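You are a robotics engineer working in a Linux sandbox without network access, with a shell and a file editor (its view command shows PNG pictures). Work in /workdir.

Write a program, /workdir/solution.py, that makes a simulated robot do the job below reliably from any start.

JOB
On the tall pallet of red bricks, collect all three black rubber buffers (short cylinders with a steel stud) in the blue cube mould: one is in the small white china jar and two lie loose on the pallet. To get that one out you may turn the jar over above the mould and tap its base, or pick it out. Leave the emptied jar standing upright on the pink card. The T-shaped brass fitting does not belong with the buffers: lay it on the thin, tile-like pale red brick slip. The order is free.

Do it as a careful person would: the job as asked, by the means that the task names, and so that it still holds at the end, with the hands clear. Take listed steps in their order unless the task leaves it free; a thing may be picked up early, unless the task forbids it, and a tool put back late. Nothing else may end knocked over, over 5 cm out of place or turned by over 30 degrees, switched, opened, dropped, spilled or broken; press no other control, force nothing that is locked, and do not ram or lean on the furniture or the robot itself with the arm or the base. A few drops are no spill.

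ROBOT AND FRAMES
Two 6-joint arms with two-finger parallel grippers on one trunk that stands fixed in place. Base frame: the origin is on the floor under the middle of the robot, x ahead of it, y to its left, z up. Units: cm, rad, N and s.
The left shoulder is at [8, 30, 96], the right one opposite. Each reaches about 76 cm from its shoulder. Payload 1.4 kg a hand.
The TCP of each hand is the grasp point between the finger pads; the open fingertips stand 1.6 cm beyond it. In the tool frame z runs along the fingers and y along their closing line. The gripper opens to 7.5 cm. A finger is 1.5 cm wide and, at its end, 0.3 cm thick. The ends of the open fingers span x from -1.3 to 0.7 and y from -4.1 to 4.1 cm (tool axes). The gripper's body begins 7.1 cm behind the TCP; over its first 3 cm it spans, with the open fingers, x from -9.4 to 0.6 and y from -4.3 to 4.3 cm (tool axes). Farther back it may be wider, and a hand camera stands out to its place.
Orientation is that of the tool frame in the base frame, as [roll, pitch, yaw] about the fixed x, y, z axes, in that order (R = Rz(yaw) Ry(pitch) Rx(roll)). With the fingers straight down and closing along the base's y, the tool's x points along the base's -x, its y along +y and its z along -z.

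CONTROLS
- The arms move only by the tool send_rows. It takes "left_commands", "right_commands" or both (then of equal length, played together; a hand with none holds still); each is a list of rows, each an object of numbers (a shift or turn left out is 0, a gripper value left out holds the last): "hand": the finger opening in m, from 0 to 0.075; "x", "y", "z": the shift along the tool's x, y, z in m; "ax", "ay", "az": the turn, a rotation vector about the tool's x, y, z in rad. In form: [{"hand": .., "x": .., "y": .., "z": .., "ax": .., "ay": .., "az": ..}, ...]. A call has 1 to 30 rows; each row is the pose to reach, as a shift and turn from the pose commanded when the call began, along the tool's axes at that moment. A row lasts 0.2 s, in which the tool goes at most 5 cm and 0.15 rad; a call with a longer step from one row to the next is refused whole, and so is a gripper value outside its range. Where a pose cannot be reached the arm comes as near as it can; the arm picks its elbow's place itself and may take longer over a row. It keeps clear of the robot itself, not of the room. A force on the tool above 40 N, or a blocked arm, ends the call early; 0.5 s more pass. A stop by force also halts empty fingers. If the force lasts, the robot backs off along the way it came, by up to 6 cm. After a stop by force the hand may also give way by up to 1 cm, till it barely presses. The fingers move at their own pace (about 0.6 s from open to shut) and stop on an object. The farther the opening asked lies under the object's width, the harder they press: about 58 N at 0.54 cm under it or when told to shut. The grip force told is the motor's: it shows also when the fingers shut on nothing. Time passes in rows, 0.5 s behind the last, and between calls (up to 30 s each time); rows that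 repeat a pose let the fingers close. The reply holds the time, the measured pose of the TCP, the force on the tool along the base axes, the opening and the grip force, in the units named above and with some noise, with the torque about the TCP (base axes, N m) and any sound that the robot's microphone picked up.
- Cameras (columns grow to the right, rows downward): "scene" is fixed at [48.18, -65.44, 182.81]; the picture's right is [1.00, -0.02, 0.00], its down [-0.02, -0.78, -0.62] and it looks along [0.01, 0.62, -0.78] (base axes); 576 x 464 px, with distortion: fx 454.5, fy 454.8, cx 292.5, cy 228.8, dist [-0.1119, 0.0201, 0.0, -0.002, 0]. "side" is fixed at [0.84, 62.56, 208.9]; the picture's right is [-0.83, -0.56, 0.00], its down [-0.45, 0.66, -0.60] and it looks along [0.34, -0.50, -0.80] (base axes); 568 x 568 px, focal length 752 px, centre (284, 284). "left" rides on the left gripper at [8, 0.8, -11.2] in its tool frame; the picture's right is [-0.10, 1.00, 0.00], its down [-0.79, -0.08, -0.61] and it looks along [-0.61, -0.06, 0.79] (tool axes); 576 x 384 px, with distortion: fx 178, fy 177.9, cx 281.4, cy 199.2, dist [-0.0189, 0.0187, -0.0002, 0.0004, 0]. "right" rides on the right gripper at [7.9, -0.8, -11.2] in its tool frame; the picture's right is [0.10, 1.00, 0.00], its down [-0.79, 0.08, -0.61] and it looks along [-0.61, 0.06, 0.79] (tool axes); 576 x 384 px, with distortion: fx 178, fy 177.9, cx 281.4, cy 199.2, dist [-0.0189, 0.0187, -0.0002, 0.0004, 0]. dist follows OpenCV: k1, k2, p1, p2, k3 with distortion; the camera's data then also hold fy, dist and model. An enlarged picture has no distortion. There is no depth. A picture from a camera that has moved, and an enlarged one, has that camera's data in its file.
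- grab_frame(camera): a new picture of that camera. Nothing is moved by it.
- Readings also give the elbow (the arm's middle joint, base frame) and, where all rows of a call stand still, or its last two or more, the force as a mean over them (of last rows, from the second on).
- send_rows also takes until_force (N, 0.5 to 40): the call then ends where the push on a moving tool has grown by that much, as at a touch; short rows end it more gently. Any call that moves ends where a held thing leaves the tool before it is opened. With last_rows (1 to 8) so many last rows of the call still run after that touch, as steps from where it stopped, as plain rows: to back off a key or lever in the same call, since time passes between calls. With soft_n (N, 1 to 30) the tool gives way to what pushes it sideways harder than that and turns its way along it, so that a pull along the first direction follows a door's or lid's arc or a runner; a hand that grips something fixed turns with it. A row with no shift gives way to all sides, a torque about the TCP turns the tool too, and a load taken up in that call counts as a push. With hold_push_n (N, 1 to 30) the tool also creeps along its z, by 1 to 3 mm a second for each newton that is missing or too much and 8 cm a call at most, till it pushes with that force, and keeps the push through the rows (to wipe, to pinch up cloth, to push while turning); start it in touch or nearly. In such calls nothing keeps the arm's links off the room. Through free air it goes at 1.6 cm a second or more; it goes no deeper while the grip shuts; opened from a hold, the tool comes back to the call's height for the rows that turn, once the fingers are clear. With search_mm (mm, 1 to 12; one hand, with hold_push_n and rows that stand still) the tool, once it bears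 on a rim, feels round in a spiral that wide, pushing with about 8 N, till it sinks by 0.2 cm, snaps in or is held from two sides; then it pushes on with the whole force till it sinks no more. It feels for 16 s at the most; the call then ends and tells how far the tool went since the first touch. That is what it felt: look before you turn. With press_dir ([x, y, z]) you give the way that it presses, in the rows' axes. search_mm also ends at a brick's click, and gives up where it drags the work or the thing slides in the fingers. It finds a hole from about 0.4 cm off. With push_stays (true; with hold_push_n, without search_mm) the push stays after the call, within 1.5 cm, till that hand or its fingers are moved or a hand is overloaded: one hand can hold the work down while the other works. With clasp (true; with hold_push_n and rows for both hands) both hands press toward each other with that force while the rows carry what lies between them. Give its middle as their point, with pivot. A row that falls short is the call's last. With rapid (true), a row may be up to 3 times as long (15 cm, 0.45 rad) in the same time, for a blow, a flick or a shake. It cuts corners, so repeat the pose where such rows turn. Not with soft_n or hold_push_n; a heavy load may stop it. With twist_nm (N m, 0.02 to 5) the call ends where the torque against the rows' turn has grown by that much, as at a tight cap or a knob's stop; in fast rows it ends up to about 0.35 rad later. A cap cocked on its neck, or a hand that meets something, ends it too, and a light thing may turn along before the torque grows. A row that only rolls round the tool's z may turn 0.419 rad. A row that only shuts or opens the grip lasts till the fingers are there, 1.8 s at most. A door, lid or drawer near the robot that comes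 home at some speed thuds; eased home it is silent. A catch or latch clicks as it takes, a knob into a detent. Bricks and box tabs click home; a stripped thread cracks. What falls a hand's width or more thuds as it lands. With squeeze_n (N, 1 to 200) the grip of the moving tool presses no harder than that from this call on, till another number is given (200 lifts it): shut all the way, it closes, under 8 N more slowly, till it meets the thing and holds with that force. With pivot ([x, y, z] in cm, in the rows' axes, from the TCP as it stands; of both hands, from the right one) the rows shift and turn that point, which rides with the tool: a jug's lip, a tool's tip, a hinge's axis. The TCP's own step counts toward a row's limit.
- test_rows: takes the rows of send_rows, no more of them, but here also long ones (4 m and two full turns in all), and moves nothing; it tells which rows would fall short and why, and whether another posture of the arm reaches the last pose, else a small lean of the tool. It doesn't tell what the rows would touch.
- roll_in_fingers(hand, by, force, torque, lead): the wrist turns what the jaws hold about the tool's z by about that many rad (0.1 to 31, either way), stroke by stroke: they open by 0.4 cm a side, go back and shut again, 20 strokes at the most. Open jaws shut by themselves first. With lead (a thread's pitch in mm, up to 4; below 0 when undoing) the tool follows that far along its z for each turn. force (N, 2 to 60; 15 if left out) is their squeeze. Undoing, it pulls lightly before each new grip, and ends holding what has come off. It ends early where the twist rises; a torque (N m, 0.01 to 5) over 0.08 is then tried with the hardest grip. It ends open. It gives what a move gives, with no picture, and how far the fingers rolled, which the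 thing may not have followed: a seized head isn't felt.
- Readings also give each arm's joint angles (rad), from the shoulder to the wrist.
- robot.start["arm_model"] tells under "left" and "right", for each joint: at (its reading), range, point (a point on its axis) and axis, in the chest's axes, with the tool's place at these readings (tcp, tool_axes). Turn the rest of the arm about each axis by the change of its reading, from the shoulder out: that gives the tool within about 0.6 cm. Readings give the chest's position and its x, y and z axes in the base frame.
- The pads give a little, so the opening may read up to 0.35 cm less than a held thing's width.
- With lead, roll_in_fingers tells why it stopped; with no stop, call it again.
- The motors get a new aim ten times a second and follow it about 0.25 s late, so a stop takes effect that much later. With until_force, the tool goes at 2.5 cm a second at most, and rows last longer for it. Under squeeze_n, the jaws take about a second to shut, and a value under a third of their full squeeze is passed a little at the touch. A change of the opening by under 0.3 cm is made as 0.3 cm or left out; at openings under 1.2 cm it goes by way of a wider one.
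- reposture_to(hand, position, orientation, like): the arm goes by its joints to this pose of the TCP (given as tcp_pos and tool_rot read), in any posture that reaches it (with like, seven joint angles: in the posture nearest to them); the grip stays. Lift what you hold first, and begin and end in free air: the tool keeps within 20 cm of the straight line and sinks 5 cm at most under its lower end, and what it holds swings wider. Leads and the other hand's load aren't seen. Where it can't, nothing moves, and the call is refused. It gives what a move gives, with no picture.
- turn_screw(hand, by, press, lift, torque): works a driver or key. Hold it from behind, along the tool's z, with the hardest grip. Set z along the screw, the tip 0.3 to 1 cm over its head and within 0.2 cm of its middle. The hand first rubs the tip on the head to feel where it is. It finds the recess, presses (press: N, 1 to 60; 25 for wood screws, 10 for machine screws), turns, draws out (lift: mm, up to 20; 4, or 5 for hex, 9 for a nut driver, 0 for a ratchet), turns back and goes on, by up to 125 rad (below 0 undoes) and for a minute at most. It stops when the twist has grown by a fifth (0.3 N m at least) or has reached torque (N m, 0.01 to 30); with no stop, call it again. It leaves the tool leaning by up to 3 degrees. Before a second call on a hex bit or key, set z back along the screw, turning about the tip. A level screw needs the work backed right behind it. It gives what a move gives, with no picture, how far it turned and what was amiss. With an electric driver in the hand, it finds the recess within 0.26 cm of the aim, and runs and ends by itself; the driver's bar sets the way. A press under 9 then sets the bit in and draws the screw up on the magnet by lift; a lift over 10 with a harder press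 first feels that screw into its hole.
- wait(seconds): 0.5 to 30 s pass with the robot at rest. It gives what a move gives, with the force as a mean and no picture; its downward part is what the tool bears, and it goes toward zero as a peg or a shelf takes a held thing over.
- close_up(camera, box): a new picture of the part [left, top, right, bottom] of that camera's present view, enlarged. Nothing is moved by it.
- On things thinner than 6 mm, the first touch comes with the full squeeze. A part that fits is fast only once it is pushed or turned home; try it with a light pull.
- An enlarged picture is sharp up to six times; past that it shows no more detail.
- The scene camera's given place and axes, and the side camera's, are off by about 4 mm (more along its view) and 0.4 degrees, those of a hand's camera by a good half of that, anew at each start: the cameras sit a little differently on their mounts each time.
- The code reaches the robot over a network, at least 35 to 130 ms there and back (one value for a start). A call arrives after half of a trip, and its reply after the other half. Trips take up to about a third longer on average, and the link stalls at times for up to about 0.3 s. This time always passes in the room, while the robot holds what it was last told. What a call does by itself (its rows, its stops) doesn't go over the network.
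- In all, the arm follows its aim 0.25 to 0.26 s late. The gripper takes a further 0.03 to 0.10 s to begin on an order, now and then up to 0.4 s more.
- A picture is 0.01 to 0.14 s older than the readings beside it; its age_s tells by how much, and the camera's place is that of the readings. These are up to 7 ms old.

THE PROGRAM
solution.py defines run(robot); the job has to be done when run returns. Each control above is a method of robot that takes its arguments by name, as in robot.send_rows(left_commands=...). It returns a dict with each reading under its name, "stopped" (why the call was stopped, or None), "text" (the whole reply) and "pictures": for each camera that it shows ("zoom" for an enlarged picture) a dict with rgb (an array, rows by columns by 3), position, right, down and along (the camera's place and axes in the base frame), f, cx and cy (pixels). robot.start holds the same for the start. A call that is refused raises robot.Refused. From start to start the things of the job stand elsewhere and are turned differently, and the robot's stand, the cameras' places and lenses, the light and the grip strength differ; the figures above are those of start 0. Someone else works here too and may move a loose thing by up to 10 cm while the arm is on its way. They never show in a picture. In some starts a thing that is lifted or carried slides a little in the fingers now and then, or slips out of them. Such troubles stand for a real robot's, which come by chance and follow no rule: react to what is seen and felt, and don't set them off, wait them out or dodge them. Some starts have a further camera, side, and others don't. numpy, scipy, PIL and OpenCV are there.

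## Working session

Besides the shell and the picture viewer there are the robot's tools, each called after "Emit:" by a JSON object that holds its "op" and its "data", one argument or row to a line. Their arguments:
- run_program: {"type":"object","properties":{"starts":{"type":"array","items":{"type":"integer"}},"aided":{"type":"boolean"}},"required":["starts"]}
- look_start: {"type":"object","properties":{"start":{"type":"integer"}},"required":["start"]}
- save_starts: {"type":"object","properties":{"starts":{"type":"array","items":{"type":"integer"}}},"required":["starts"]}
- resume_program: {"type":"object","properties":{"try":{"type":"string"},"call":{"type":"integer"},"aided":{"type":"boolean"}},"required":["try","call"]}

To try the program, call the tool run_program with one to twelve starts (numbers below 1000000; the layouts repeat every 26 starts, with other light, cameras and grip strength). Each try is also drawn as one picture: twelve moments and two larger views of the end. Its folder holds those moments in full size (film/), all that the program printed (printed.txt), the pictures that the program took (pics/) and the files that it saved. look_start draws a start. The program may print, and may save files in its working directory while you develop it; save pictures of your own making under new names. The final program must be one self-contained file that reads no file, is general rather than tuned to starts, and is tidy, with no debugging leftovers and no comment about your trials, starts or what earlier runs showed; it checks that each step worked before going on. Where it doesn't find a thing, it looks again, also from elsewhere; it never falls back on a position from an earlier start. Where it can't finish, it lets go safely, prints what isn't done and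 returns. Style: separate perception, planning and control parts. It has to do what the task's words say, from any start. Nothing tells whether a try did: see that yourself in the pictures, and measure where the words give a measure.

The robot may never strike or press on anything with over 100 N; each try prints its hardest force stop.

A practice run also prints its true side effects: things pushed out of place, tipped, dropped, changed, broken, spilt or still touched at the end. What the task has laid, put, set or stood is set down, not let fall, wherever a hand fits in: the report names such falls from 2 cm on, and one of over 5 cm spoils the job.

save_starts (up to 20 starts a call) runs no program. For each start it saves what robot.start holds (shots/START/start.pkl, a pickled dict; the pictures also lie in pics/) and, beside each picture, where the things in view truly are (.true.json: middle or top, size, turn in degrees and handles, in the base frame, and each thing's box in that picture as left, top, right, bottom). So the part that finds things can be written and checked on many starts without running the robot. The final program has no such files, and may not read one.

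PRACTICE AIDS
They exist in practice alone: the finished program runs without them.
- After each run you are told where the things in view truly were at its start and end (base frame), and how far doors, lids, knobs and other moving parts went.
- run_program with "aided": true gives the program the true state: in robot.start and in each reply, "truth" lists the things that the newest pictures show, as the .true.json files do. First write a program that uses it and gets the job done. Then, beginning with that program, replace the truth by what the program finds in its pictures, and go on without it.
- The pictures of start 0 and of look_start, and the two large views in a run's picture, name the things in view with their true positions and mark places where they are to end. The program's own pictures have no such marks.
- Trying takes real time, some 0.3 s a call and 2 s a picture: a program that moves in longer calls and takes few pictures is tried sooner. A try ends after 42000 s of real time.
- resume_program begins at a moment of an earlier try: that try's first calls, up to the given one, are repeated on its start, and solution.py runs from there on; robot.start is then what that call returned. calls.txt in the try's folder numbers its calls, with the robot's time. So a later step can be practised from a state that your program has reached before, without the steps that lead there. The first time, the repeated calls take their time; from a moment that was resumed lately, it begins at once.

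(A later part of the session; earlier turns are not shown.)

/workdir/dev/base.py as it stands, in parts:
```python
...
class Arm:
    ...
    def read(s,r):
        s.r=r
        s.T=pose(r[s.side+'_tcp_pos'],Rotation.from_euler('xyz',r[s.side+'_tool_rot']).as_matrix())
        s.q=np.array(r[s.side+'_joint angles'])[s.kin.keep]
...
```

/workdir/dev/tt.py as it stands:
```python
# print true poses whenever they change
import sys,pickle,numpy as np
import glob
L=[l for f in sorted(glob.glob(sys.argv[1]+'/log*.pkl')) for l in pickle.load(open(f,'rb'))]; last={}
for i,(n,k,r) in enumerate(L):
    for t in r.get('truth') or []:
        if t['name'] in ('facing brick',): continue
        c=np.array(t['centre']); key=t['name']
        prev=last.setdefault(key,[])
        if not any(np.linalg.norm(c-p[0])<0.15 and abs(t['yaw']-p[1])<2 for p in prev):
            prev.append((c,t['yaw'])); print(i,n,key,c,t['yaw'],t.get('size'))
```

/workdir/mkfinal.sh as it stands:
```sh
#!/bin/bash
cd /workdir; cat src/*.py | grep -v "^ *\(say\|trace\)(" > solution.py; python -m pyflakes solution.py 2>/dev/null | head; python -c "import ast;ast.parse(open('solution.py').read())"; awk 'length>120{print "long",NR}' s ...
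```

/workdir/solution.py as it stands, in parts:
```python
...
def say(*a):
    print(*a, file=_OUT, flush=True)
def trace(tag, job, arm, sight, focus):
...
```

```bash
cd /workdir && awk '/^choose tee/{p=1} p' runs/021_start135/trace.txt | grep -B14 -A10 "at release" | cut -c1-190; python dev/tt.py runs/021_start135 | grep -i "tee" | head
```

```text
   send 124 t=375.6 rows 12 l aim-read [ 0.18 -0.02  0.92 -0.3  -1.19 -0.16] F [-2.5, -0.7, -3.7] w 4.59 53.4   
      miss [-0.09  0.16 -0.68  0.33  1.13  0.18]
release cost 1.3 [ 4.75  0.3  12.01 16.53 -0.26  0.01  0.7   0.  ]
   send 125 t=382.6 rows 13 l aim-read [ 0.12 -0.27 -0.09 -0.39 -0.35  0.09] F [-10.6, 5.2, -7.8] w 4.59 52.9   
      miss [-0.14 -0.01  0.56 -0.23 -0.18  0.1 ]
held [ 0.06 -0.22  0.03  2.6   5.87 -1.53] 4.59
#36 look l tcp [ 64.1   6.7 114.4] err [ 1.2  0.  -0.6  0.8  2.3  0.4] *sli:1.0/0.91 thi:0.5/0.60 [ 71.87   3.81 105.7 ]
release cost 1.1 [ 4.53  0.13 12.05  9.45  0.16  0.01  0.7   0.07]
   send 128 t=386.7 rows 7 l aim-read [ 0.38 -0.14  0.42 -0.34 -1.24 -0.09] F [4.5, -1.8, 0.9] w 4.59 52.7   
      miss [-0.08  0.13 -0.89  0.33  1.   -0.16]
held [-0.02 -0.21 -0.03  7.31 -6.87  6.75] 4.59
#37 look l tcp [ 65.3   6.3 110.2] err [ 1.  -0.2 -0.8  0.8  1.6  0.5] *sli:0.7/0.98 thi:0.4/0.86 [ 72.04   3.77 105.7 ]
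   send 131 t=388.0 rows 7 l aim-read [ 2.32 -0.46 -0.88 -0.89  1.69  0.41] F [0.7, -1.0, 0.6] w 4.59 53.1 NOT ARRIVED  left hand out of reach, approached as far as the arm can: row 3 (row 3
      miss [-1.93  0.29  1.73 -0.14 -3.52 -0.42]
at release, off [-1.85  0.22  1.27] 4.59
   send 133 t=390.7 rows 2 l aim-read [-0.06  0.05 -0.72  0.55  0.87 -0.08] F [-1.5, -0.3, -0.2] w 5.99 0.0   
   send 134 t=391.5 rows 9 l aim-read [-3.37  1.24  5.94  0.    2.39  0.31] F [0.4, -0.3, 0.6] w 5.99 0.0 NOT ARRIVED  left hand out of reach, approached as far as the arm can: row 1 (row 1:
      miss [ 3.02 -1.2  -4.66 -0.63 -3.8  -0.28]
SETBACK place the arm was stopped on its way
   send 135 t=392.4 rows 17 l aim-read [-6.68  2.34 10.69  0.11  2.23  0.37] F [2.5, -1.4, -1.3] w 5.99 0.0 NOT ARRIVED  left hand out of reach, approached as far as the arm can: row 2 (row 
      miss [  6.33  -2.3  -10.07  -0.49  -2.78  -0.23]
SETBACK transfer the arm was stopped on its way
   send 136 t=397.4 rows 19 l aim-read [-0.06 -0.02 -0.27  0.26  0.84 -0.28] F [1.3, -2.5, -0.4] w 5.99 0.1   
      miss [-0.28 -0.01  0.14 -0.33 -0.56  0.06]
#38 overview None None mou:1.0/0.91 sli:1.0/0.98 thi:1.0/0.86 car:0.7/0.98 buf:1.0/0.83 jar:1.0/0.94 buf:0.5/0.90 tee:1.0/0.63 
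0 start brass tee [49.9 20.1 95.5] -113.0 [4.7, 3.4, 2.1]
157 send_rows brass tee [ 49.8  20.1 103.7] -113.0 [4.7, 3.4, 2.1]
158 send_rows brass tee [ 64.4   7.  113.9] -100.0 [4.7, 3.4, 2.1]
162 send_rows brass tee [ 65.6   6.5 109.7] -99.0 [4.7, 3.4, 2.1]
166 send_rows brass tee [ 65.6   6.5 110.1] -99.0 [4.7, 3.4, 2.1]
168 send_rows brass tee [ 65.8   6.4 108.5] -99.0 [4.7, 3.4, 2.1]
```

```bash
cd /workdir && grep -h "out of reach" runs/02[2-8]*/trace.txt | cut -c1-520; grep -l "out of reach" runs/02[2-8]*/trace.txt; cat src/40_kinematics.py
```

```text
   send 57 t=133.4 rows 2 r aim-read [ 0.36  0.06 -0.66 -0.03 -1.38 -0.09] F [0.6, 1.2, -0.2] w 2.99 0.1   right hand out of reach, approached as far as the arm can: row 1 (row 1: the arm is stretched; short by 0.0 cm and 0.122 rad)
   send 58 t=134.4 rows 9 r aim-read [-1.36 -0.89  4.59  0.91 -6.56 -1.29] F [-3.8, -0.4, 0.0] w 2.99 0.1 NOT ARRIVED  right hand out of reach, approached as far as the arm can: row 1 (row 1: the arm is stretched; short by 3.0 cm and 0.017 rad)
   send 143 t=376.4 rows 2 l aim-read [ 0.61 -0.13 -3.6   2.09  2.93 -0.19] F [1.2, -2.3, 2.5] w 4.54 0.1   left hand out of reach, approached as far as the arm can: row 1 (row 1: the arm can't take that pose from this posture; short by 0.0 cm and 0.052 rad)
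runs/026_start154/trace.txt
runs/027_start150/trace.txt
# =============================================================================
# Kinematics
# =============================================================================

def tool_axes(heading, tilt):
    """The fingers point down, tilted up toward the heading, and close level across it."""
    return about(2, heading) @ about(1, np.pi - np.asarray(tilt))


class Kinematics:
    """One arm: base turn, shoulder, elbow, wrist pitch, wrist yaw and roll."""

    def __init__(self, model, chest):
        self.used = [i for i, (low, high) in enumerate(model['range']) if high > low]
        self.limits, at, points, axes = (np.array(model[key])[self.used]
                                         for key in ('range', 'at', 'point', 'axis'))
        T, joints = np.eye(4), []
        for point, axis, change in zip(points + chest, unit(axes), [0, 0, 0, 0, np.pi / 2, 0] - at):
            R = turn(axis * change)
            T = T @ pose(point - R @ point, R)
            joints.append(apply(T, point[None])[0])
        base, shoulder, elbow, wrist, knuckle, roll = joints
        self.sign = np.sign(axes[0, 2])
        self.base = np.r_[base[:2], shoulder[2]]
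        self.offset, self.upper = shoulder[0] - base[0], elbow[2] - shoulder[2]
        self.fore, self.link = np.linalg.norm(wrist - elbow), knuckle[2] - wrist[2]
        self.crook = np.arctan2(elbow[0] - wrist[0], wrist[2] - elbow[2])
        self.hand = apply(T, np.array([model['tcp']]) + chest)[0] - np.r_[roll[:2], knuckle[2]]

    def bearing(self, points):
        return np.arctan2(points[..., 1] - self.base[1], points[..., 0] - self.base[0])

    def joints(self, tools):
        """Joint angles for tool poses, with the elbow never quite straight, and how much stretch is left."""
        R = tools[..., :3, :3]
        knuckle = tools[..., :3, 3] - R @ self.hand
        yaw = self.bearing(knuckle)
        M = about(2, -yaw) @ R
        pitch = np.arctan2(M[..., 0, 2], M[..., 2, 2]) % (2 * np.pi)
        side = -np.arcsin(np.clip(M[..., 1, 2], -1, 1))
        roll = np.arctan2(M[..., 1, 0], M[..., 1, 1])
        out = np.linalg.norm((knuckle - self.base)[..., :2], axis=-1) - self.offset - self.link * np.sin(pitch)
        up = knuckle[..., 2] - self.base[2] - self.link * np.cos(pitch)
        span = np.hypot(out, up)
        bend = np.arccos(np.clip((span ** 2 - self.upper ** 2 - self.fore ** 2)
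                                 / (2 * self.upper * self.fore), -1, 0.988))
        shoulder = np.arctan2(out, up) - np.arctan2(self.fore * np.sin(bend),
                                                    self.upper + self.fore * np.cos(bend))
        elbow = bend + self.crook
        angles = [self.sign * yaw, shoulder, elbow, pitch - shoulder - elbow,
                  np.pi / 2 + self.sign * side, self.sign * roll]
        return np.stack(angles, -1), self.upper + self.fore - span

    def place(self, angles):
        """Tool poses for joint angles, and the places of shoulder, elbow, wrist and knuckle."""
        yaw, shoulder, elbow, wrist, side, roll = np.moveaxis(angles, -1, 0)
        swing, pitch = about(2, self.sign * yaw), shoulder + elbow + wrist
        chain = [self.base + swing[..., 0] * self.offset]
        for length, lean in ((self.upper, shoulder), (self.fore, shoulder + elbow - self.crook),
                             (self.link, pitch)):
            chain.append(chain[-1] + (swing @ about(1, lean))[..., 2] * length)
        R = swing @ about(1, pitch) @ about(0, self.sign * (side - np.pi / 2)) @ about(2, self.sign * roll)
        return pose(chain[-1] + R @ self.hand, R), np.stack(chain, -2)

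    def nearest(self, angles):
        """Tool poses for joint angles, as far as the joints' ranges allow."""
        return self.place(np.clip(angles, self.limits[:, 0] + 0.02, self.limits[:, 1] - 0.02))[0]

    def strain(self, tools):
        """0 for poses well within reach, 1 at its end, more beyond."""
        angles, slack = self.joints(tools)
        room = np.minimum(angles - self.limits[:, 0], self.limits[:, 1] - angles).min(-1)
        return np.maximum(0, np.maximum(1 - slack / 1.6, 1 - room / (9 * DEG)))
```

```bash
cd /workdir && cat src/10_geometry.py src/20_models.py
```

```text
"""Collect three rubber buffers in the cube mould, stand the emptied jar on the
card and lay the brass tee on the brick slip.

Parts: geometry, models, perception, planning, control, and the job itself.
Lengths are in cm, angles in rad, poses are 4 x 4 matrices in the base frame.
"""
import copy
import itertools
from dataclasses import dataclass, field, replace
from functools import reduce

import cv2
import numpy as np
from scipy.spatial.transform import Rotation

# =============================================================================
# Geometry
# =============================================================================

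UP = np.array([0.0, 0.0, 1.0])
DEG = np.pi / 180


def unit(v):
    v = np.asarray(v, float)
    return v / np.maximum(np.linalg.norm(v, axis=-1, keepdims=True), 1e-9)


def turn(vector):
    return Rotation.from_rotvec(vector).as_matrix()


def turn_of(matrix):
    return Rotation.from_matrix(matrix).as_rotvec()


def pose(position, axes=np.eye(3)):
    position = np.asarray(position, float)
    T = np.zeros(np.broadcast_shapes(position.shape[:-1], axes.shape[:-2]) + (4, 4))
    T[..., :3, :3], T[..., :3, 3], T[..., 3, 3] = axes, position, 1.0
    return T


def flat_pose(x, y, z, yaw=0.0):
    return pose([x, y, z], about(2, yaw))


def inverse(T):
    back = np.swapaxes(T[..., :3, :3], -1, -2)
    return pose(-(back @ T[..., :3, 3:])[..., 0], back)


def apply(T, points):
    """Points (n x 3) moved by one pose, or by each of many."""
    return points @ np.swapaxes(T[..., :3, :3], -1, -2) + T[..., None, :3, 3]


def shifted(T, shift):
    return pose(T[..., :3, 3] + shift, T[..., :3, :3])


def nudged(T, change):
    """The pose shifted by change[:3] and turned about its origin by change[3:]."""
    return pose(T[:3, 3] + change[:3], turn(change[3:]) @ T[:3, :3])


def difference(T, origin):
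    """The change by which nudged() turns the origin pose into T."""
    return np.r_[T[:3, 3] - origin[:3, 3], turn_of(T[:3, :3] @ origin[:3, :3].T)]


def yaw_of(T):
    return np.arctan2(T[..., 1, 0], T[..., 0, 0])


def about(axis, angles):
    """Turns about the x (0), y (1) or z (2) axis."""
    angles = np.asarray(angles, float)
    i, j = (axis + 1) % 3, (axis + 2) % 3
    R = np.zeros(angles.shape + (3, 3))
    R[..., axis, axis] = 1
    R[..., i, i] = R[..., j, j] = np.cos(angles)
    R[..., j, i] = np.sin(angles)
    R[..., i, j] = -R[..., j, i]
    return R


def rotate(R, vectors):
    return (R @ np.asarray(vectors, float)[..., None])[..., 0]


def search(cost, low, high, count=120, rounds=12, near=None):
    """The cheapest point found in a box, and its cost, by differential evolution."""
    rng = np.random.default_rng(0)
    low, high = np.asarray(low, float), np.asarray(high, float)
    trials = rng.uniform(low, high, (6 * count, len(low)))
    if near is not None:
        trials = near + (trials - near) * np.linspace(0, 0.6, len(trials))[:, None]
    best, costs = trials[:0], np.zeros(0)
    for _ in range(rounds):
        trials, costs = np.r_[best, trials], np.r_[costs, cost(trials)]
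        order = np.argsort(costs)[:count // 5]
        best, costs = trials[order], costs[order]
        a, b, c = rng.integers(len(best), size=(3, count))
        trials = np.clip(best[np.minimum(a, b)] + rng.uniform(0.3, 0.9, (count, 1)) * (best[b] - best[c])
                         + rng.normal(0, 0.01, (count, len(low))) * (high - low), low, high)
    return best[0], costs[0]


def lathe(profile, count=32):
    """Points of a solid of revolution about z from its (radius, height) pairs."""
    a = np.linspace(0, 2 * np.pi, count, endpoint=False)
    return np.concatenate([np.c_[r * np.cos(a), r * np.sin(a), np.full(count, z)]
                           for r, z in profile])


def slab(half_x, half_y, heights, corner=0.0):
    """Points of an upright box with rounded corners."""
    ring = []
    for k, (sx, sy) in enumerate([(1, 1), (-1, 1), (-1, -1), (1, -1)]):
        for a in (k + np.linspace(0, 1, 4 if corner else 1)) * np.pi / 2:
            ring.append([sx * (half_x - corner) + corner * np.cos(a),
                         sy * (half_y - corner) + corner * np.sin(a)])
    return np.array([[x, y, z] for z in heights for x, y in ring])


def _depth(*excess):
    outside = np.sqrt(sum(np.maximum(e, 0) ** 2 for e in excess))
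    return np.where(outside > 0, outside, reduce(np.maximum, excess))


def box_distance(p, half_x, half_y, low, high):
    """Signed distance of points from an upright box about the z axis."""
    return _depth(np.abs(p[..., 0]) - half_x, np.abs(p[..., 1]) - half_y,
                  np.maximum(low - p[..., 2], p[..., 2] - high))


def cylinder_distance(p, radius, low, high):
    return _depth(np.hypot(p[..., 0], p[..., 1]) - radius,
                  np.maximum(low - p[..., 2], p[..., 2] - high))


# =============================================================================
# Models of the things and of the hand
# =============================================================================

PALLET_TOP = 94.5
BOARD_WIDTH = 15.5          # of the pallet's free boards in front of the bricks and to their left
BRICK_HEIGHT = 11.2
BRICK_TOP = PALLET_TOP + BRICK_HEIGHT

BUFFER_RADIUS, BUFFER_BODY, BUFFER_HEIGHT, STUD_RADIUS = 1.95, 2.9, 4.8, 0.39
MOULD_HALF, MOULD_INNER, MOULD_FLOOR, MOULD_HEIGHT = 5.8, 5.0, 0.8, 10.8
JAR_HEIGHT, JAR_FLOOR, JAR_MOUTH, JAR_RIM, JAR_BELLY = 6.5, 0.8, 3.4, 3.9, 4.45
JAR_PLAY = 0.9              # how far off the jar's middle a buffer can stand in it
TEE_RADIUS, TEE_REACH = 1.05, 2.35
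TEE_LENGTH, TEE_WIDTH = 2 * TEE_REACH, TEE_REACH + TEE_RADIUS
CARD_HALF, CARD_HEIGHT = (6.35, 3.8), 0.2
SLIP_HALF, SLIP_HEIGHT = (10.0, 5.6), 1.8
THICK_HALF, THICK_HEIGHT = (11.9, 5.6), 5.7
BEVEL = 0.22                # of a brick's edges


@dataclass
class Part:
    """A convex piece whose outline shows in pictures."""
    points: np.ndarray
    cue: str                # picture cue that is higher inside the outline than outside
    hidden_by: tuple = ()   # other parts that swallow this one's outline
    weight: float = 1.0     # how surely its outline shows
    facing: np.ndarray = None   # a flat face shows only from this side


@dataclass(eq=False)
class Shape:
    """A kind of thing. Its origin is the middle of its foot."""
    name: str
    level: float            # height of the surface that it stands on
    height: float
    radius: float
    parts: list
    distance: callable      # signed distance of points in its own frame
    symmetry: float = 0.0   # turn about z after which it looks the same; 0 if round
    skin: np.ndarray = None     # points of its surface, if it is ever carried
    usual: 'Shape' = None       # if this is a toppled form: the usual one,
    rest: np.ndarray = None     # and the pose of that in this one's frame

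    @property
    def kind(self):
        return self.usual or self


@dataclass(eq=False)
class Thing:
    shape: Shape
    pose: np.ndarray
    seen: float = 0.0       # share of its outline that lay in the last pictures
    support: float = 0.0    # share of that which was found there
    spread: float = 1.0     # how far off its place may be
    sure: bool = False      # whether a hand has seen it again since it was found
    tries: int = 0          # failed attempts to move it

    @property
    def kind(self):
        return self.shape.kind

    @property
    def place(self):
        return self.pose[:3, 3]

    @property
    def middle(self):
        return self.place + self.pose[:3, 2] * self.shape.height / 2

    @property
    def credit(self):
        """How well the last pictures bear it out, allowing for chance matches."""
        unusual = 0.0 if self.shape is self.kind else 0.02 + 0.25 * (1 - self.support)
        return self.support - 0.2 * (1 - self.seen) - unusual

    @property
    def hull(self):
        return apply(self.pose, np.concatenate([part.points for part in self.shape.parts]))

    def distance(self, points):
        T = self.pose.astype(points.dtype)
        return self.shape.distance((points - T[:3, 3]) @ T[:3, :3])


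def _buffer_distance(p):
    return np.minimum(cylinder_distance(p, BUFFER_RADIUS, 0, BUFFER_BODY),
                      cylinder_distance(p, STUD_RADIUS, 0, BUFFER_HEIGHT))


def _mould_distance(p):
    return np.maximum(box_distance(p, MOULD_HALF, MOULD_HALF, 0, MOULD_HEIGHT),
                      -box_distance(p, MOULD_INNER, MOULD_INNER, -99, 99))


def _jar_distance(p):
    outer = np.interp(p[..., 2], [0, 3.2, 5.8], [3.0, JAR_BELLY, JAR_RIM])
    return np.maximum(cylinder_distance(p, outer, 0, JAR_HEIGHT),
                      JAR_MOUTH - np.hypot(p[..., 0], p[..., 1]))


def _tee_distance(p):
    p = p - UP * TEE_RADIUS
    return np.minimum(cylinder_distance(p[..., [1, 2, 0]], TEE_RADIUS, -TEE_REACH, TEE_REACH),
                      cylinder_distance(p[..., [0, 2, 1]], TEE_RADIUS, 0, TEE_REACH))


def _tee_parts():
    """The run lies along x and the branch along y; each ends in a wider socket."""
    def tube(order, radius, start, end):
        return lathe([(radius, start), (radius, end)], 16)[:, order] + UP * TEE_RADIUS
    along_x, along_y = [2, 0, 1], [0, 2, 1]
    tubes = [tube(along_x, 0.87, -1.3, 1.3), tube(along_y, 0.87, 0, 1.3),
             tube(along_x, TEE_RADIUS, 1.3, TEE_REACH), tube(along_x, TEE_RADIUS, -TEE_REACH, -1.3),
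             tube(along_y, TEE_RADIUS, 1.3, TEE_REACH)]
    return [Part(t, 'brass', tuple(j for j in range(5) if j != i)) for i, t in enumerate(tubes)]


def _block(name, level, half, height, parts):
    return Shape(name, level, height, float(np.hypot(*half)), parts,
                 lambda p: box_distance(p, *half, 0, height), np.pi)


def _pale_brick(name, half, height):
    top = np.r_[slab(*half, [height - BEVEL]), slab(*np.subtract(half, BEVEL), [height])]
    body = np.r_[top, top * [1, 1, -1] + UP * height]
    return _block(name, BRICK_TOP, half, height, [Part(top, 'light', facing=UP), Part(body, 'pale', weight=0.4)])


def _toppled(shape, axes, symmetry, *further_parts):
    """A shape as it rests when it is turned about its middle."""
    rest = pose(-axes[:, 2] * shape.height / 2, axes)
    heights = apply(rest, shape.skin)[:, 2]
    rest = shifted(rest, -UP * heights.min())
    parts = [replace(part, points=apply(rest, part.points), facing=None if part.facing is None else axes @ part.facing)
             for part in [*shape.parts, *further_parts]]
    return Shape(shape.name, shape.level, np.ptp(heights), 2.6, parts,
                 lambda p: shape.distance(apply(inverse(rest), p)), symmetry, apply(rest, shape.skin), shape, rest)


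BUFFER = Shape('buffer', PALLET_TOP, BUFFER_HEIGHT, BUFFER_RADIUS, [
    Part(lathe([(1.94, BUFFER_BODY - 0.13), (1.94, BUFFER_BODY)]), 'light', facing=UP),
    Part(lathe([(1.94, 0), (1.94, 0.16)]), 'light', facing=-UP),
    Part(lathe([(1.94, 0.16), (1.94, BUFFER_BODY - 0.13)]), 'dark', (0, 1))], _buffer_distance,
    skin=np.r_[lathe([(BUFFER_RADIUS, z) for z in (0, 1.5, BUFFER_BODY)], 16), lathe([(1.1, 0)], 8),
               [[0, 0, 0], [0, 0, BUFFER_HEIGHT]]])
MOULD = Shape('mould', PALLET_TOP, MOULD_HEIGHT, 8.0, [
    Part(np.r_[slab(MOULD_HALF, MOULD_HALF, [0.4, 10.55], 0.9),
               slab(5.5, 5.5, [0.1, MOULD_HEIGHT], 0.7)], 'blue'),
    Part(slab(MOULD_INNER, MOULD_INNER, [MOULD_HEIGHT], 0.4), 'dark', weight=0.2, facing=UP)],
    _mould_distance, np.pi / 2)
JAR = Shape('jar', PALLET_TOP, JAR_HEIGHT, JAR_BELLY, [
    Part(lathe([(2.88, 0), (3.88, 1.7), (4.32, 2.5), (JAR_BELLY, 3.3), (4.36, 4.1), (4.14, 4.8), (3.8, 5.6)]),
         'light', (1,)),
    Part(lathe([(3.8, 5.85), (3.96, 6.2), (3.75, JAR_HEIGHT)]), 'light', (0,)),
    Part(lathe([(JAR_MOUTH, 6.4)]), 'dark', weight=0.3, facing=UP)], _jar_distance,
    skin=lathe([(2.9, 0), (JAR_BELLY, 3.0), (JAR_RIM, JAR_HEIGHT)], 20))
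TEE = Shape('tee', PALLET_TOP, 2 * TEE_RADIUS, 2.6, _tee_parts(), _tee_distance, 2 * np.pi,
            np.concatenate([part.points[::2] for part in _tee_parts()[2:]]))
CARD = _block('card', PALLET_TOP, CARD_HALF, CARD_HEIGHT, [Part(slab(*CARD_HALF, [CARD_HEIGHT]), 'pink', facing=UP)])
SLIP = _pale_brick('slip', SLIP_HALF, SLIP_HEIGHT)
THICK_BRICK = _pale_brick('thick brick', THICK_HALF, THICK_HEIGHT)
# The stack's origin is its front left corner; it reaches back along x and to the right.
STACK = Shape('stack', PALLET_TOP, BRICK_HEIGHT, 200.0, [],
              lambda p: box_distance(p - [50, -50, 0], 50, 50, 0, BRICK_HEIGHT))
PALLET = Shape('pallet', PALLET_TOP, 0.0, 200.0, [], lambda p: p[..., 2])
FLAT = (PALLET, CARD, SLIP)     # surfaces that things are set down on

STUD = Part(lathe([(STUD_RADIUS, BUFFER_BODY), (STUD_RADIUS, BUFFER_HEIGHT)], 8), 'light', (0, 2), 0.5)
LYING_BUFFER = _toppled(BUFFER, about(1, np.pi / 2), 2 * np.pi, STUD)
TEE_ON_BRANCH = _toppled(TEE, about(0, -np.pi / 2), np.pi)
TEE_ON_END = _toppled(TEE, about(1, np.pi / 2), 2 * np.pi)
TOPPLED = {BUFFER: [LYING_BUFFER], TEE: [TEE_ON_BRANCH, TEE_ON_END]}


def holds(vessel, thing):
    """Whether the thing is inside the mould or the jar."""
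    if thing.kind not in (BUFFER, TEE):
        return False
    x, y, _ = apply(inverse(vessel.pose), thing.middle[None])[0]
    if vessel.shape is MOULD:
        return max(abs(x), abs(y)) < MOULD_INNER
    return vessel.shape is JAR and np.hypot(x, y) < JAR_MOUTH


# A finger in the tool frame, as cross-sections: z, its -x edge, its thickness.
FINGER_EDGE = 0.65
FINGER_SECTIONS = np.array([[1.6, -0.6, 0.3], [0.0, -1.9, 0.6], [-1.4, -3.0, 1.0],
                            [-2.85, -4.2, 1.45], [-4.05, -5.8, 1.8], [-5.0, -7.9, 2.1],
                            [-5.5, -9.4, 2.25], [-7.0, -9.4, 2.25]])
PAD_AHEAD = 0.55            # how far ahead of the TCP the tips of tilted fingers grip
HAND_AXIS = -4.4            # tool x of the wrist's roll axis


def hand_blocks(opening):
    """Convex pieces of the hand (tool frame) that can hide things from its camera."""
    finger = np.array([[x, y, z] for z, edge, thick in FINGER_SECTIONS
                       for x in (FINGER_EDGE + 0.1, edge) for y in (-0.15, thick + 0.15)])
    finger[:, 1] += opening / 2
    finger[:, 2] += 0.15
    body = np.r_[slab(5.2, 4.8, [-8.8, -6.8]), lathe([(3.0, -14.0)], 12)] + [HAND_AXIS, 0, 0]
    return [finger, finger * [1, -1, 1], body]


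def finger_points(opening):
    """Points on the edges and faces of both fingers (tool frame)."""
    heights = np.r_[np.arange(1.6, -6.0, -0.6), -7.0]
    edges, thicks = (np.interp(-heights, -FINGER_SECTIONS[:, 0], FINGER_SECTIONS[:, k]) for k in (1, 2))
    finger = np.array([[x, opening / 2 + y, z] for z, edge, thick in zip(heights, edges, thicks)
                       for x, y in ((FINGER_EDGE, thick), (edge, thick), (FINGER_EDGE, 0), (edge, 0),
                                    ((FINGER_EDGE + edge) / 2, thick))])
    return np.r_[finger, finger * [1, -1, 1]]


def finger_outline(opening):
    """Points of both fingers' outline as their hand's camera sees it (tool frame), and which way is out."""
    inner = [(-0.5, 0.03, 1.4), (-1.0, 0.06, 1.1), (-3.2, 0.1, -1.55)]
    outer = [(0.55, 0.39, 1.4), (0.55, 0.82, -1.0), (0.55, 1.7, -3.1)]
    edges = [np.r_[np.linspace(a, b, 6, endpoint=False), np.linspace(b, c, 8)] for a, b, c in (inner, outer)]
    points, outward = np.concatenate(edges) + [0, opening / 2, 0], np.repeat([[0, -1, 0], [0, 1, 0]], 14, 0)
    return np.r_[points, points * [1, -1, 1]], np.r_[outward, -outward]


# Balls (x, y, z, radius) that fill the hand's rail, motors, camera stalk and camera.
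HAND_BALLS = np.array(
    [[x, y, -7.9, 0.95] for x in np.linspace(-8.6, -0.2, 7) for y in np.linspace(-3.5, 3.5, 6)
     if abs(x - HAND_AXIS) > 4 or abs(y) > 3]
    + [[HAND_AXIS, 0, z, 3.0] for z in (-11.0, -13.5, -16.0, -18.5)] + [[-9.0, 0, -16.6, 3.2]]
    + [[x, 0, -12.1, 1.0] for x in np.arange(-1, 7.5, 1.2)]
    + [[8.7, y, -12.1, 1.6] for y in (-0.8, 0.8)])
LINK_RADIUS = 3.8
```

```bash
cd /workdir && sed -n '1,/^def fit_outlines/p' src/30_perception.py; ./mkfinal.sh; cat > dev/unused.py <<'EOF'
import ast,collections
src=open('/workdir/solution.py').read(); t=ast.parse(src)
loads=collections.Counter(n.id for n in ast.walk(t) if isinstance(n,ast.Name) and isinstance(n.ctx,ast.Load))
attrs=collections.Counter(n.attr for n in ast.walk(t) if isinstance(n,ast.Attribute) and isinstance(n.ctx,ast.Load))
for n in ast.walk(t):
    if isinstance(n,(ast.FunctionDef,ast.ClassDef)) and not loads[n.name] and not attrs[n.name]: print('unused def',n.name)
    if isinstance(n,(ast.Import,ast.ImportFrom)):
        for a in n.names:
            if not loads[(a.asname or a.name).split('.')[0]]: print('unused import',a.name)
    if isinstance(n,ast.Attribute) and isinstance(n.ctx,ast.Store) and not attrs[n.attr]: print('unused attr',n.attr)
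    if isinstance(n,ast.FunctionDef):
        l={x.id for x in ast.walk(n) if isinstance(x,ast.Name) and isinstance(x.ctx,ast.Load)}
        for x in ast.walk(n):
            if isinstance(x,ast.Name) and isinstance(x.ctx,ast.Store) and x.id not in l and x.id!='_': print('unused local',n.name,x.id)
        for a in n.args.args:
            if a.arg not in l and a.arg!='self': print('unused arg',n.name,a.arg)
for n in t.body:
    if isinstance(n,ast.Assign):
        for x in ast.walk(n.targets[0]):
            if isinstance(x,ast.Name) and not loads[x.id]: print('unused global',x.id)
import builtins
defined={x.id for x in ast.walk(t) if isinstance(x,ast.Name) and isinstance(x.ctx,ast.Store)}|{x.name for x in ast.walk(t) if isinstance(x,(ast.FunctionDef,ast.ClassDef,ast.ExceptHandler))}|{x.arg for x in ast.walk(t) if isinstance(x,ast.arg)}|{(a.asname or a.name) for x in ast.walk(t) if isinstance(x,(ast.Import,ast.ImportFrom)) for a in x.names}|set(dir(builtins))
print('undefined',[n for n in loads if n not in defined])
EOF
python dev/unused.py
```

```text
# =============================================================================
# Perception
# =============================================================================

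def white_balance(rgb):
    """Channel gains that make the commonest light, nearly grey colour of a picture grey."""
    pixels = cv2.blur(rgb, (5, 5)).reshape(-1, 3)[::3] + 1.0
    tints = np.log(pixels / pixels[:, 1:2])
    weights = pixels.min(1) ** 2 * (pixels.max(1) < 249)
    tint = np.zeros(3)
    for width in (0.15, 0.12, 0.09, 0.06, 0.05, 0.05):
        tint = np.average(tints, 0, weights * np.exp(-0.5 * ((tints - tint) ** 2).sum(1) / width ** 2) + 1e-9)
    return np.exp(tint.mean() - tint)


def ramp(value, low, high):
    return np.clip((value - low) / (high - low), 0, 1)


class View:
    """A picture with its camera as read, and its colour cues."""

    def __init__(self, picture, gains, masks=(), offset=0.0):
        self.camera = pose(np.add(picture['position'], offset),
                           Rotation.from_matrix(np.c_[picture['right'], picture['down'],
                                                      picture['along']]).as_matrix())
        self.focal = np.array([picture['f'], picture.get('fy', picture['f'])])
        self.centre = np.array([picture['cx'], picture['cy']]) - 0.5
        self.lens = np.asarray(picture.get('dist', np.zeros(5)), float)
        self.rgb = picture['rgb']
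        self.size = np.array(self.rgb.shape[1::-1])
        smooth = cv2.GaussianBlur(self.rgb.astype(np.float32), (0, 0), 0.7)
        red, green, blue = np.moveaxis(np.log(smooth * gains + 6).astype(np.float32), 2, 0)
        self.redness, self.yellowness, self.light = red - green, green - blue, blue
        self.redness += 0.12 * ((smooth[..., 0] > 247) & (smooth[..., 1] < 243))    # red is cut off there
        self.cues = {}
        self.screen = np.full(self.rgb.shape[:2], np.inf, np.float32)
        self.screen = self.screened(masks)

    def screened(self, bodies, camera=None):
        """For each pixel, the depth from which on the robot or one more convex body hides things."""
        screen = self.screen.copy()
        for points in bodies:
            pixels, depth = self.project(points, camera)
            if (depth > 0.5).sum() > 2:
                outline = cv2.convexHull(np.clip(pixels[depth > 0.5], -9e3, 9e3).astype(np.int32))
                layer = cv2.fillConvexPoly(np.full_like(screen, np.inf), outline, float(depth.mean()))
                screen = np.minimum(screen, layer)
        return screen

    def behind(self, body):
        """This view with one more body in the way."""
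        view = copy.copy(self)
        view.screen = self.screened([body])
        return view

    def cue(self, name):
        if name not in self.cues:
            r, y = self.redness, self.yellowness
            self.cues[name] = {
                'light': lambda: self.light,
                'dark': lambda: -self.light,
                'bright': lambda: np.exp(self.light + np.maximum(r + y, 0)),
                'grey': lambda: ramp(-np.hypot(r + 0.03, y + 0.03), -0.2, -0.1),
                'blue': lambda: ramp(-r - y, 0.2, 0.9),
                'pink': lambda: ramp(r - 1.3 * y, 0.1, 0.5) * ramp(r, 0.0, 0.15) * ramp(-y, -0.15, 0),
                'brass': lambda: ramp(y - r, 0.08, 0.38) * ramp(r, -0.05, 0.08),
                'pale': lambda: (ramp(-y, -0.3, -0.2) * ramp(y, -0.02, 0.05) * ramp(r - y, -0.01, 0.05)
                                 * ramp(r, 0.08, 0.15)),
                'brick': lambda: ramp(r, 0.15, 0.22) * ramp(y, 0.0, 0.08) * ramp(r - y, -0.3, -0.2),
            }[name]()
        return self.cues[name]

    def project(self, points, camera=None):
        """Pixels and depths of points; the camera stands as read unless given."""
        camera = self.camera if camera is None else camera
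        p = (points - camera[:3, 3]) @ camera[:3, :3]
        depth = p[..., 2]
        x, y = p[..., 0] / np.maximum(depth, 0.3), p[..., 1] / np.maximum(depth, 0.3)
        k1, k2, p1, p2, _ = self.lens
        r2 = np.minimum(x * x + y * y, 5.0)
        scale = 1 + r2 * (k1 + r2 * k2)
        bent = np.stack([x * scale + 2 * p1 * x * y + p2 * (r2 + 2 * x * x),
                         y * scale + 2 * p2 * x * y + p1 * (r2 + 2 * y * y)], -1)
        return bent * self.focal + self.centre, depth

    def shows(self, pixels, depth, screen=None):
        """Which points lie in the picture and are not hidden."""
        inside = (depth > 1) & np.all((pixels >= 2) & (pixels <= self.size - 3), -1)
        index = np.clip(pixels, 0, self.size - 1).astype(int)
        return inside & (depth < (self.screen if screen is None else screen)[index[..., 1], index[..., 0]])

    def sample(self, name, pixels):
        flat = np.ascontiguousarray(pixels.reshape(-1, pixels.shape[-2], 2), np.float32)
        values = cv2.remap(self.cue(name), flat, None, cv2.INTER_LINEAR,
                           borderMode=cv2.BORDER_REPLICATE)
        return values.reshape(pixels.shape[:-1])


OUTLINE_SAMPLES = 56


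def outline_samples(camera, thing):
    """Per part: outline points in the thing's frame, their pixels' outward normals, the part."""
    local = inverse(thing.pose) @ camera
    hulls = {}
    for index, part in enumerate(thing.shape.parts):
        p = (part.points - local[:3, 3]) @ local[:3, :3]
        if p[:, 2].min() < 1.0:
            return []
        if part.facing is None or unit(local[:3, 3] - part.points.mean(0)) @ part.facing > 0.1:
            flat = (1000 * p[:, :2] / p[:, 2:]).astype(np.float32)
            order = cv2.convexHull(flat, returnPoints=False)[:, 0]
            hulls[index] = flat[order], part.points[order], p[order, 2]
    samples = []
    for index, (flat, corners, depth) in hulls.items():
        part = thing.shape.parts[index]
        edges = np.roll(flat, -1, 0) - flat
        lengths = np.linalg.norm(edges, axis=1)
        ends = np.cumsum(lengths)
        along = (np.arange(OUTLINE_SAMPLES) + 0.5) / OUTLINE_SAMPLES * ends[-1]
        i = np.searchsorted(ends, along)
        j = (i + 1) % len(flat)
        share = 1 - (ends[i] - along) / lengths[i]
        spots = flat[i] + edges[i] * share[:, None]
        share = share / depth[j] / (share / depth[j] + (1 - share) / depth[i])
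        points = corners[i] + (corners[j] - corners[i]) * share[:, None]
        normals = unit(edges[i][:, ::-1] * [1, -1])
        keep = np.ones(OUTLINE_SAMPLES, bool)
        for rim in (hulls[other][0] for other in part.hidden_by if other in hulls):
            outward = unit((np.roll(rim, -1, 0) - rim)[:, ::-1] * [1, -1])
            keep &= np.einsum('nmk,mk->nm', spots[:, None] - rim, outward).max(1) > 60 / depth.mean()
        samples.append((points[keep], normals[keep], part))
    return samples


def unobstructed(points, eye, obstacles):
    """Which points are seen from the eye past the obstacles."""
    steps = np.arange(0.6, min(40, np.linalg.norm(eye - points[0]) - 3), 0.5)
    rays = points[:, None] + unit(eye - points)[:, None] * steps[:, None]
    clear = np.ones(len(points), bool)
    for obstacle in obstacles:
        if obstacle.shape.height > 1 and (obstacle.distance(rays[::4, ::5]) < 2.0).any():
            clear &= obstacle.distance(rays).min(1) > 0.05
    return clear


def find_edges(view, cue, pixels, normals, reach):
    """Offsets along the normals, within reach (px), of the best falling edges; their strengths."""
    taps = np.linspace(-1, 1, 25)
    offsets = reach[:, None] * taps
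    gap = np.maximum(1.5, reach / 12)[:, None]
    across = normals[:, None, ::-1] * [1, -1]

    def profile(at):
        spots = pixels[:, None] + normals[:, None] * at[..., None]
        return sum(view.sample(cue, spots + across * k) for k in (-1.2, 0, 1.2)) / 3

    inner, outer = profile(offsets - gap), profile(offsets + gap)
    contrast = inner - outer
    # Blur spreads an edge evenly in brightness, not in its logarithm.
    sign = {'light': 1, 'dark': -1}.get(cue)
    fall = sign * (np.exp(sign * inner) - np.exp(sign * outer)) if sign else contrast
    peak = (fall[:, 1:-1] >= fall[:, :-2]) & (fall[:, 1:-1] >= fall[:, 2:])
    merit = np.where(peak, np.sqrt(np.maximum(contrast[:, 1:-1], 0)), 0) * np.exp(-0.7 * taps[1:-1] ** 2)
    rows, best = np.arange(len(pixels)), merit.argmax(1) + 1
    a, b, c = fall[rows, best - 1], fall[rows, best], fall[rows, best + 1]
    fine = np.clip(0.5 * (a - c) / np.minimum(a - 2 * b + c, -1e-6), -0.5, 0.5)
    return offsets[rows, best] + fine * reach / 12, np.where(merit.max(1) > 0, contrast[rows, best], 0)


@dataclass
class Sight:
    """Pictures taken by one camera from one place.

    mount is the pose, as read, of what carries the camera; the true one is
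    nudged(mount, error).
    """
    views: list
    mount: np.ndarray
    error: np.ndarray = field(default_factory=lambda: np.zeros(6))

    def camera(self, view, error=None):
        return nudged(self.mount, self.error if error is None else error) @ inverse(self.mount) @ view.camera


MIN_CONTRAST, MIN_SEEN, MIN_SUPPORT = 0.16, 0.35, 0.66
COARSE_TO_FINE = (2.0, 1.4, 1.0, 0.7, 0.5, 0.35, 0.35)


def fit_outlines(sight, things, spreads, camera_spread=np.zeros(6), reaches=COARSE_TO_FINE,
1920 solution.py
unused def __init__
unused def __init__
unused def __init__
unused def __init__
unused def __init__
unused def __init__
undefined []
```

```bash
cd /workdir && sed -i 's/^Parts: geometry, models, perception, planning, control, and the job itself./Parts: geometry, models, perception, kinematics, planning, control, and the job itself./' src/10_geometry.py && ./mkfinal.sh && cp solution.py dev/final_029.py && rm -rf dev/src_029 && cp -r src dev/src_029 && grep -c "say(\|trace(" solution.py
```

```text
1920 solution.py
0
```

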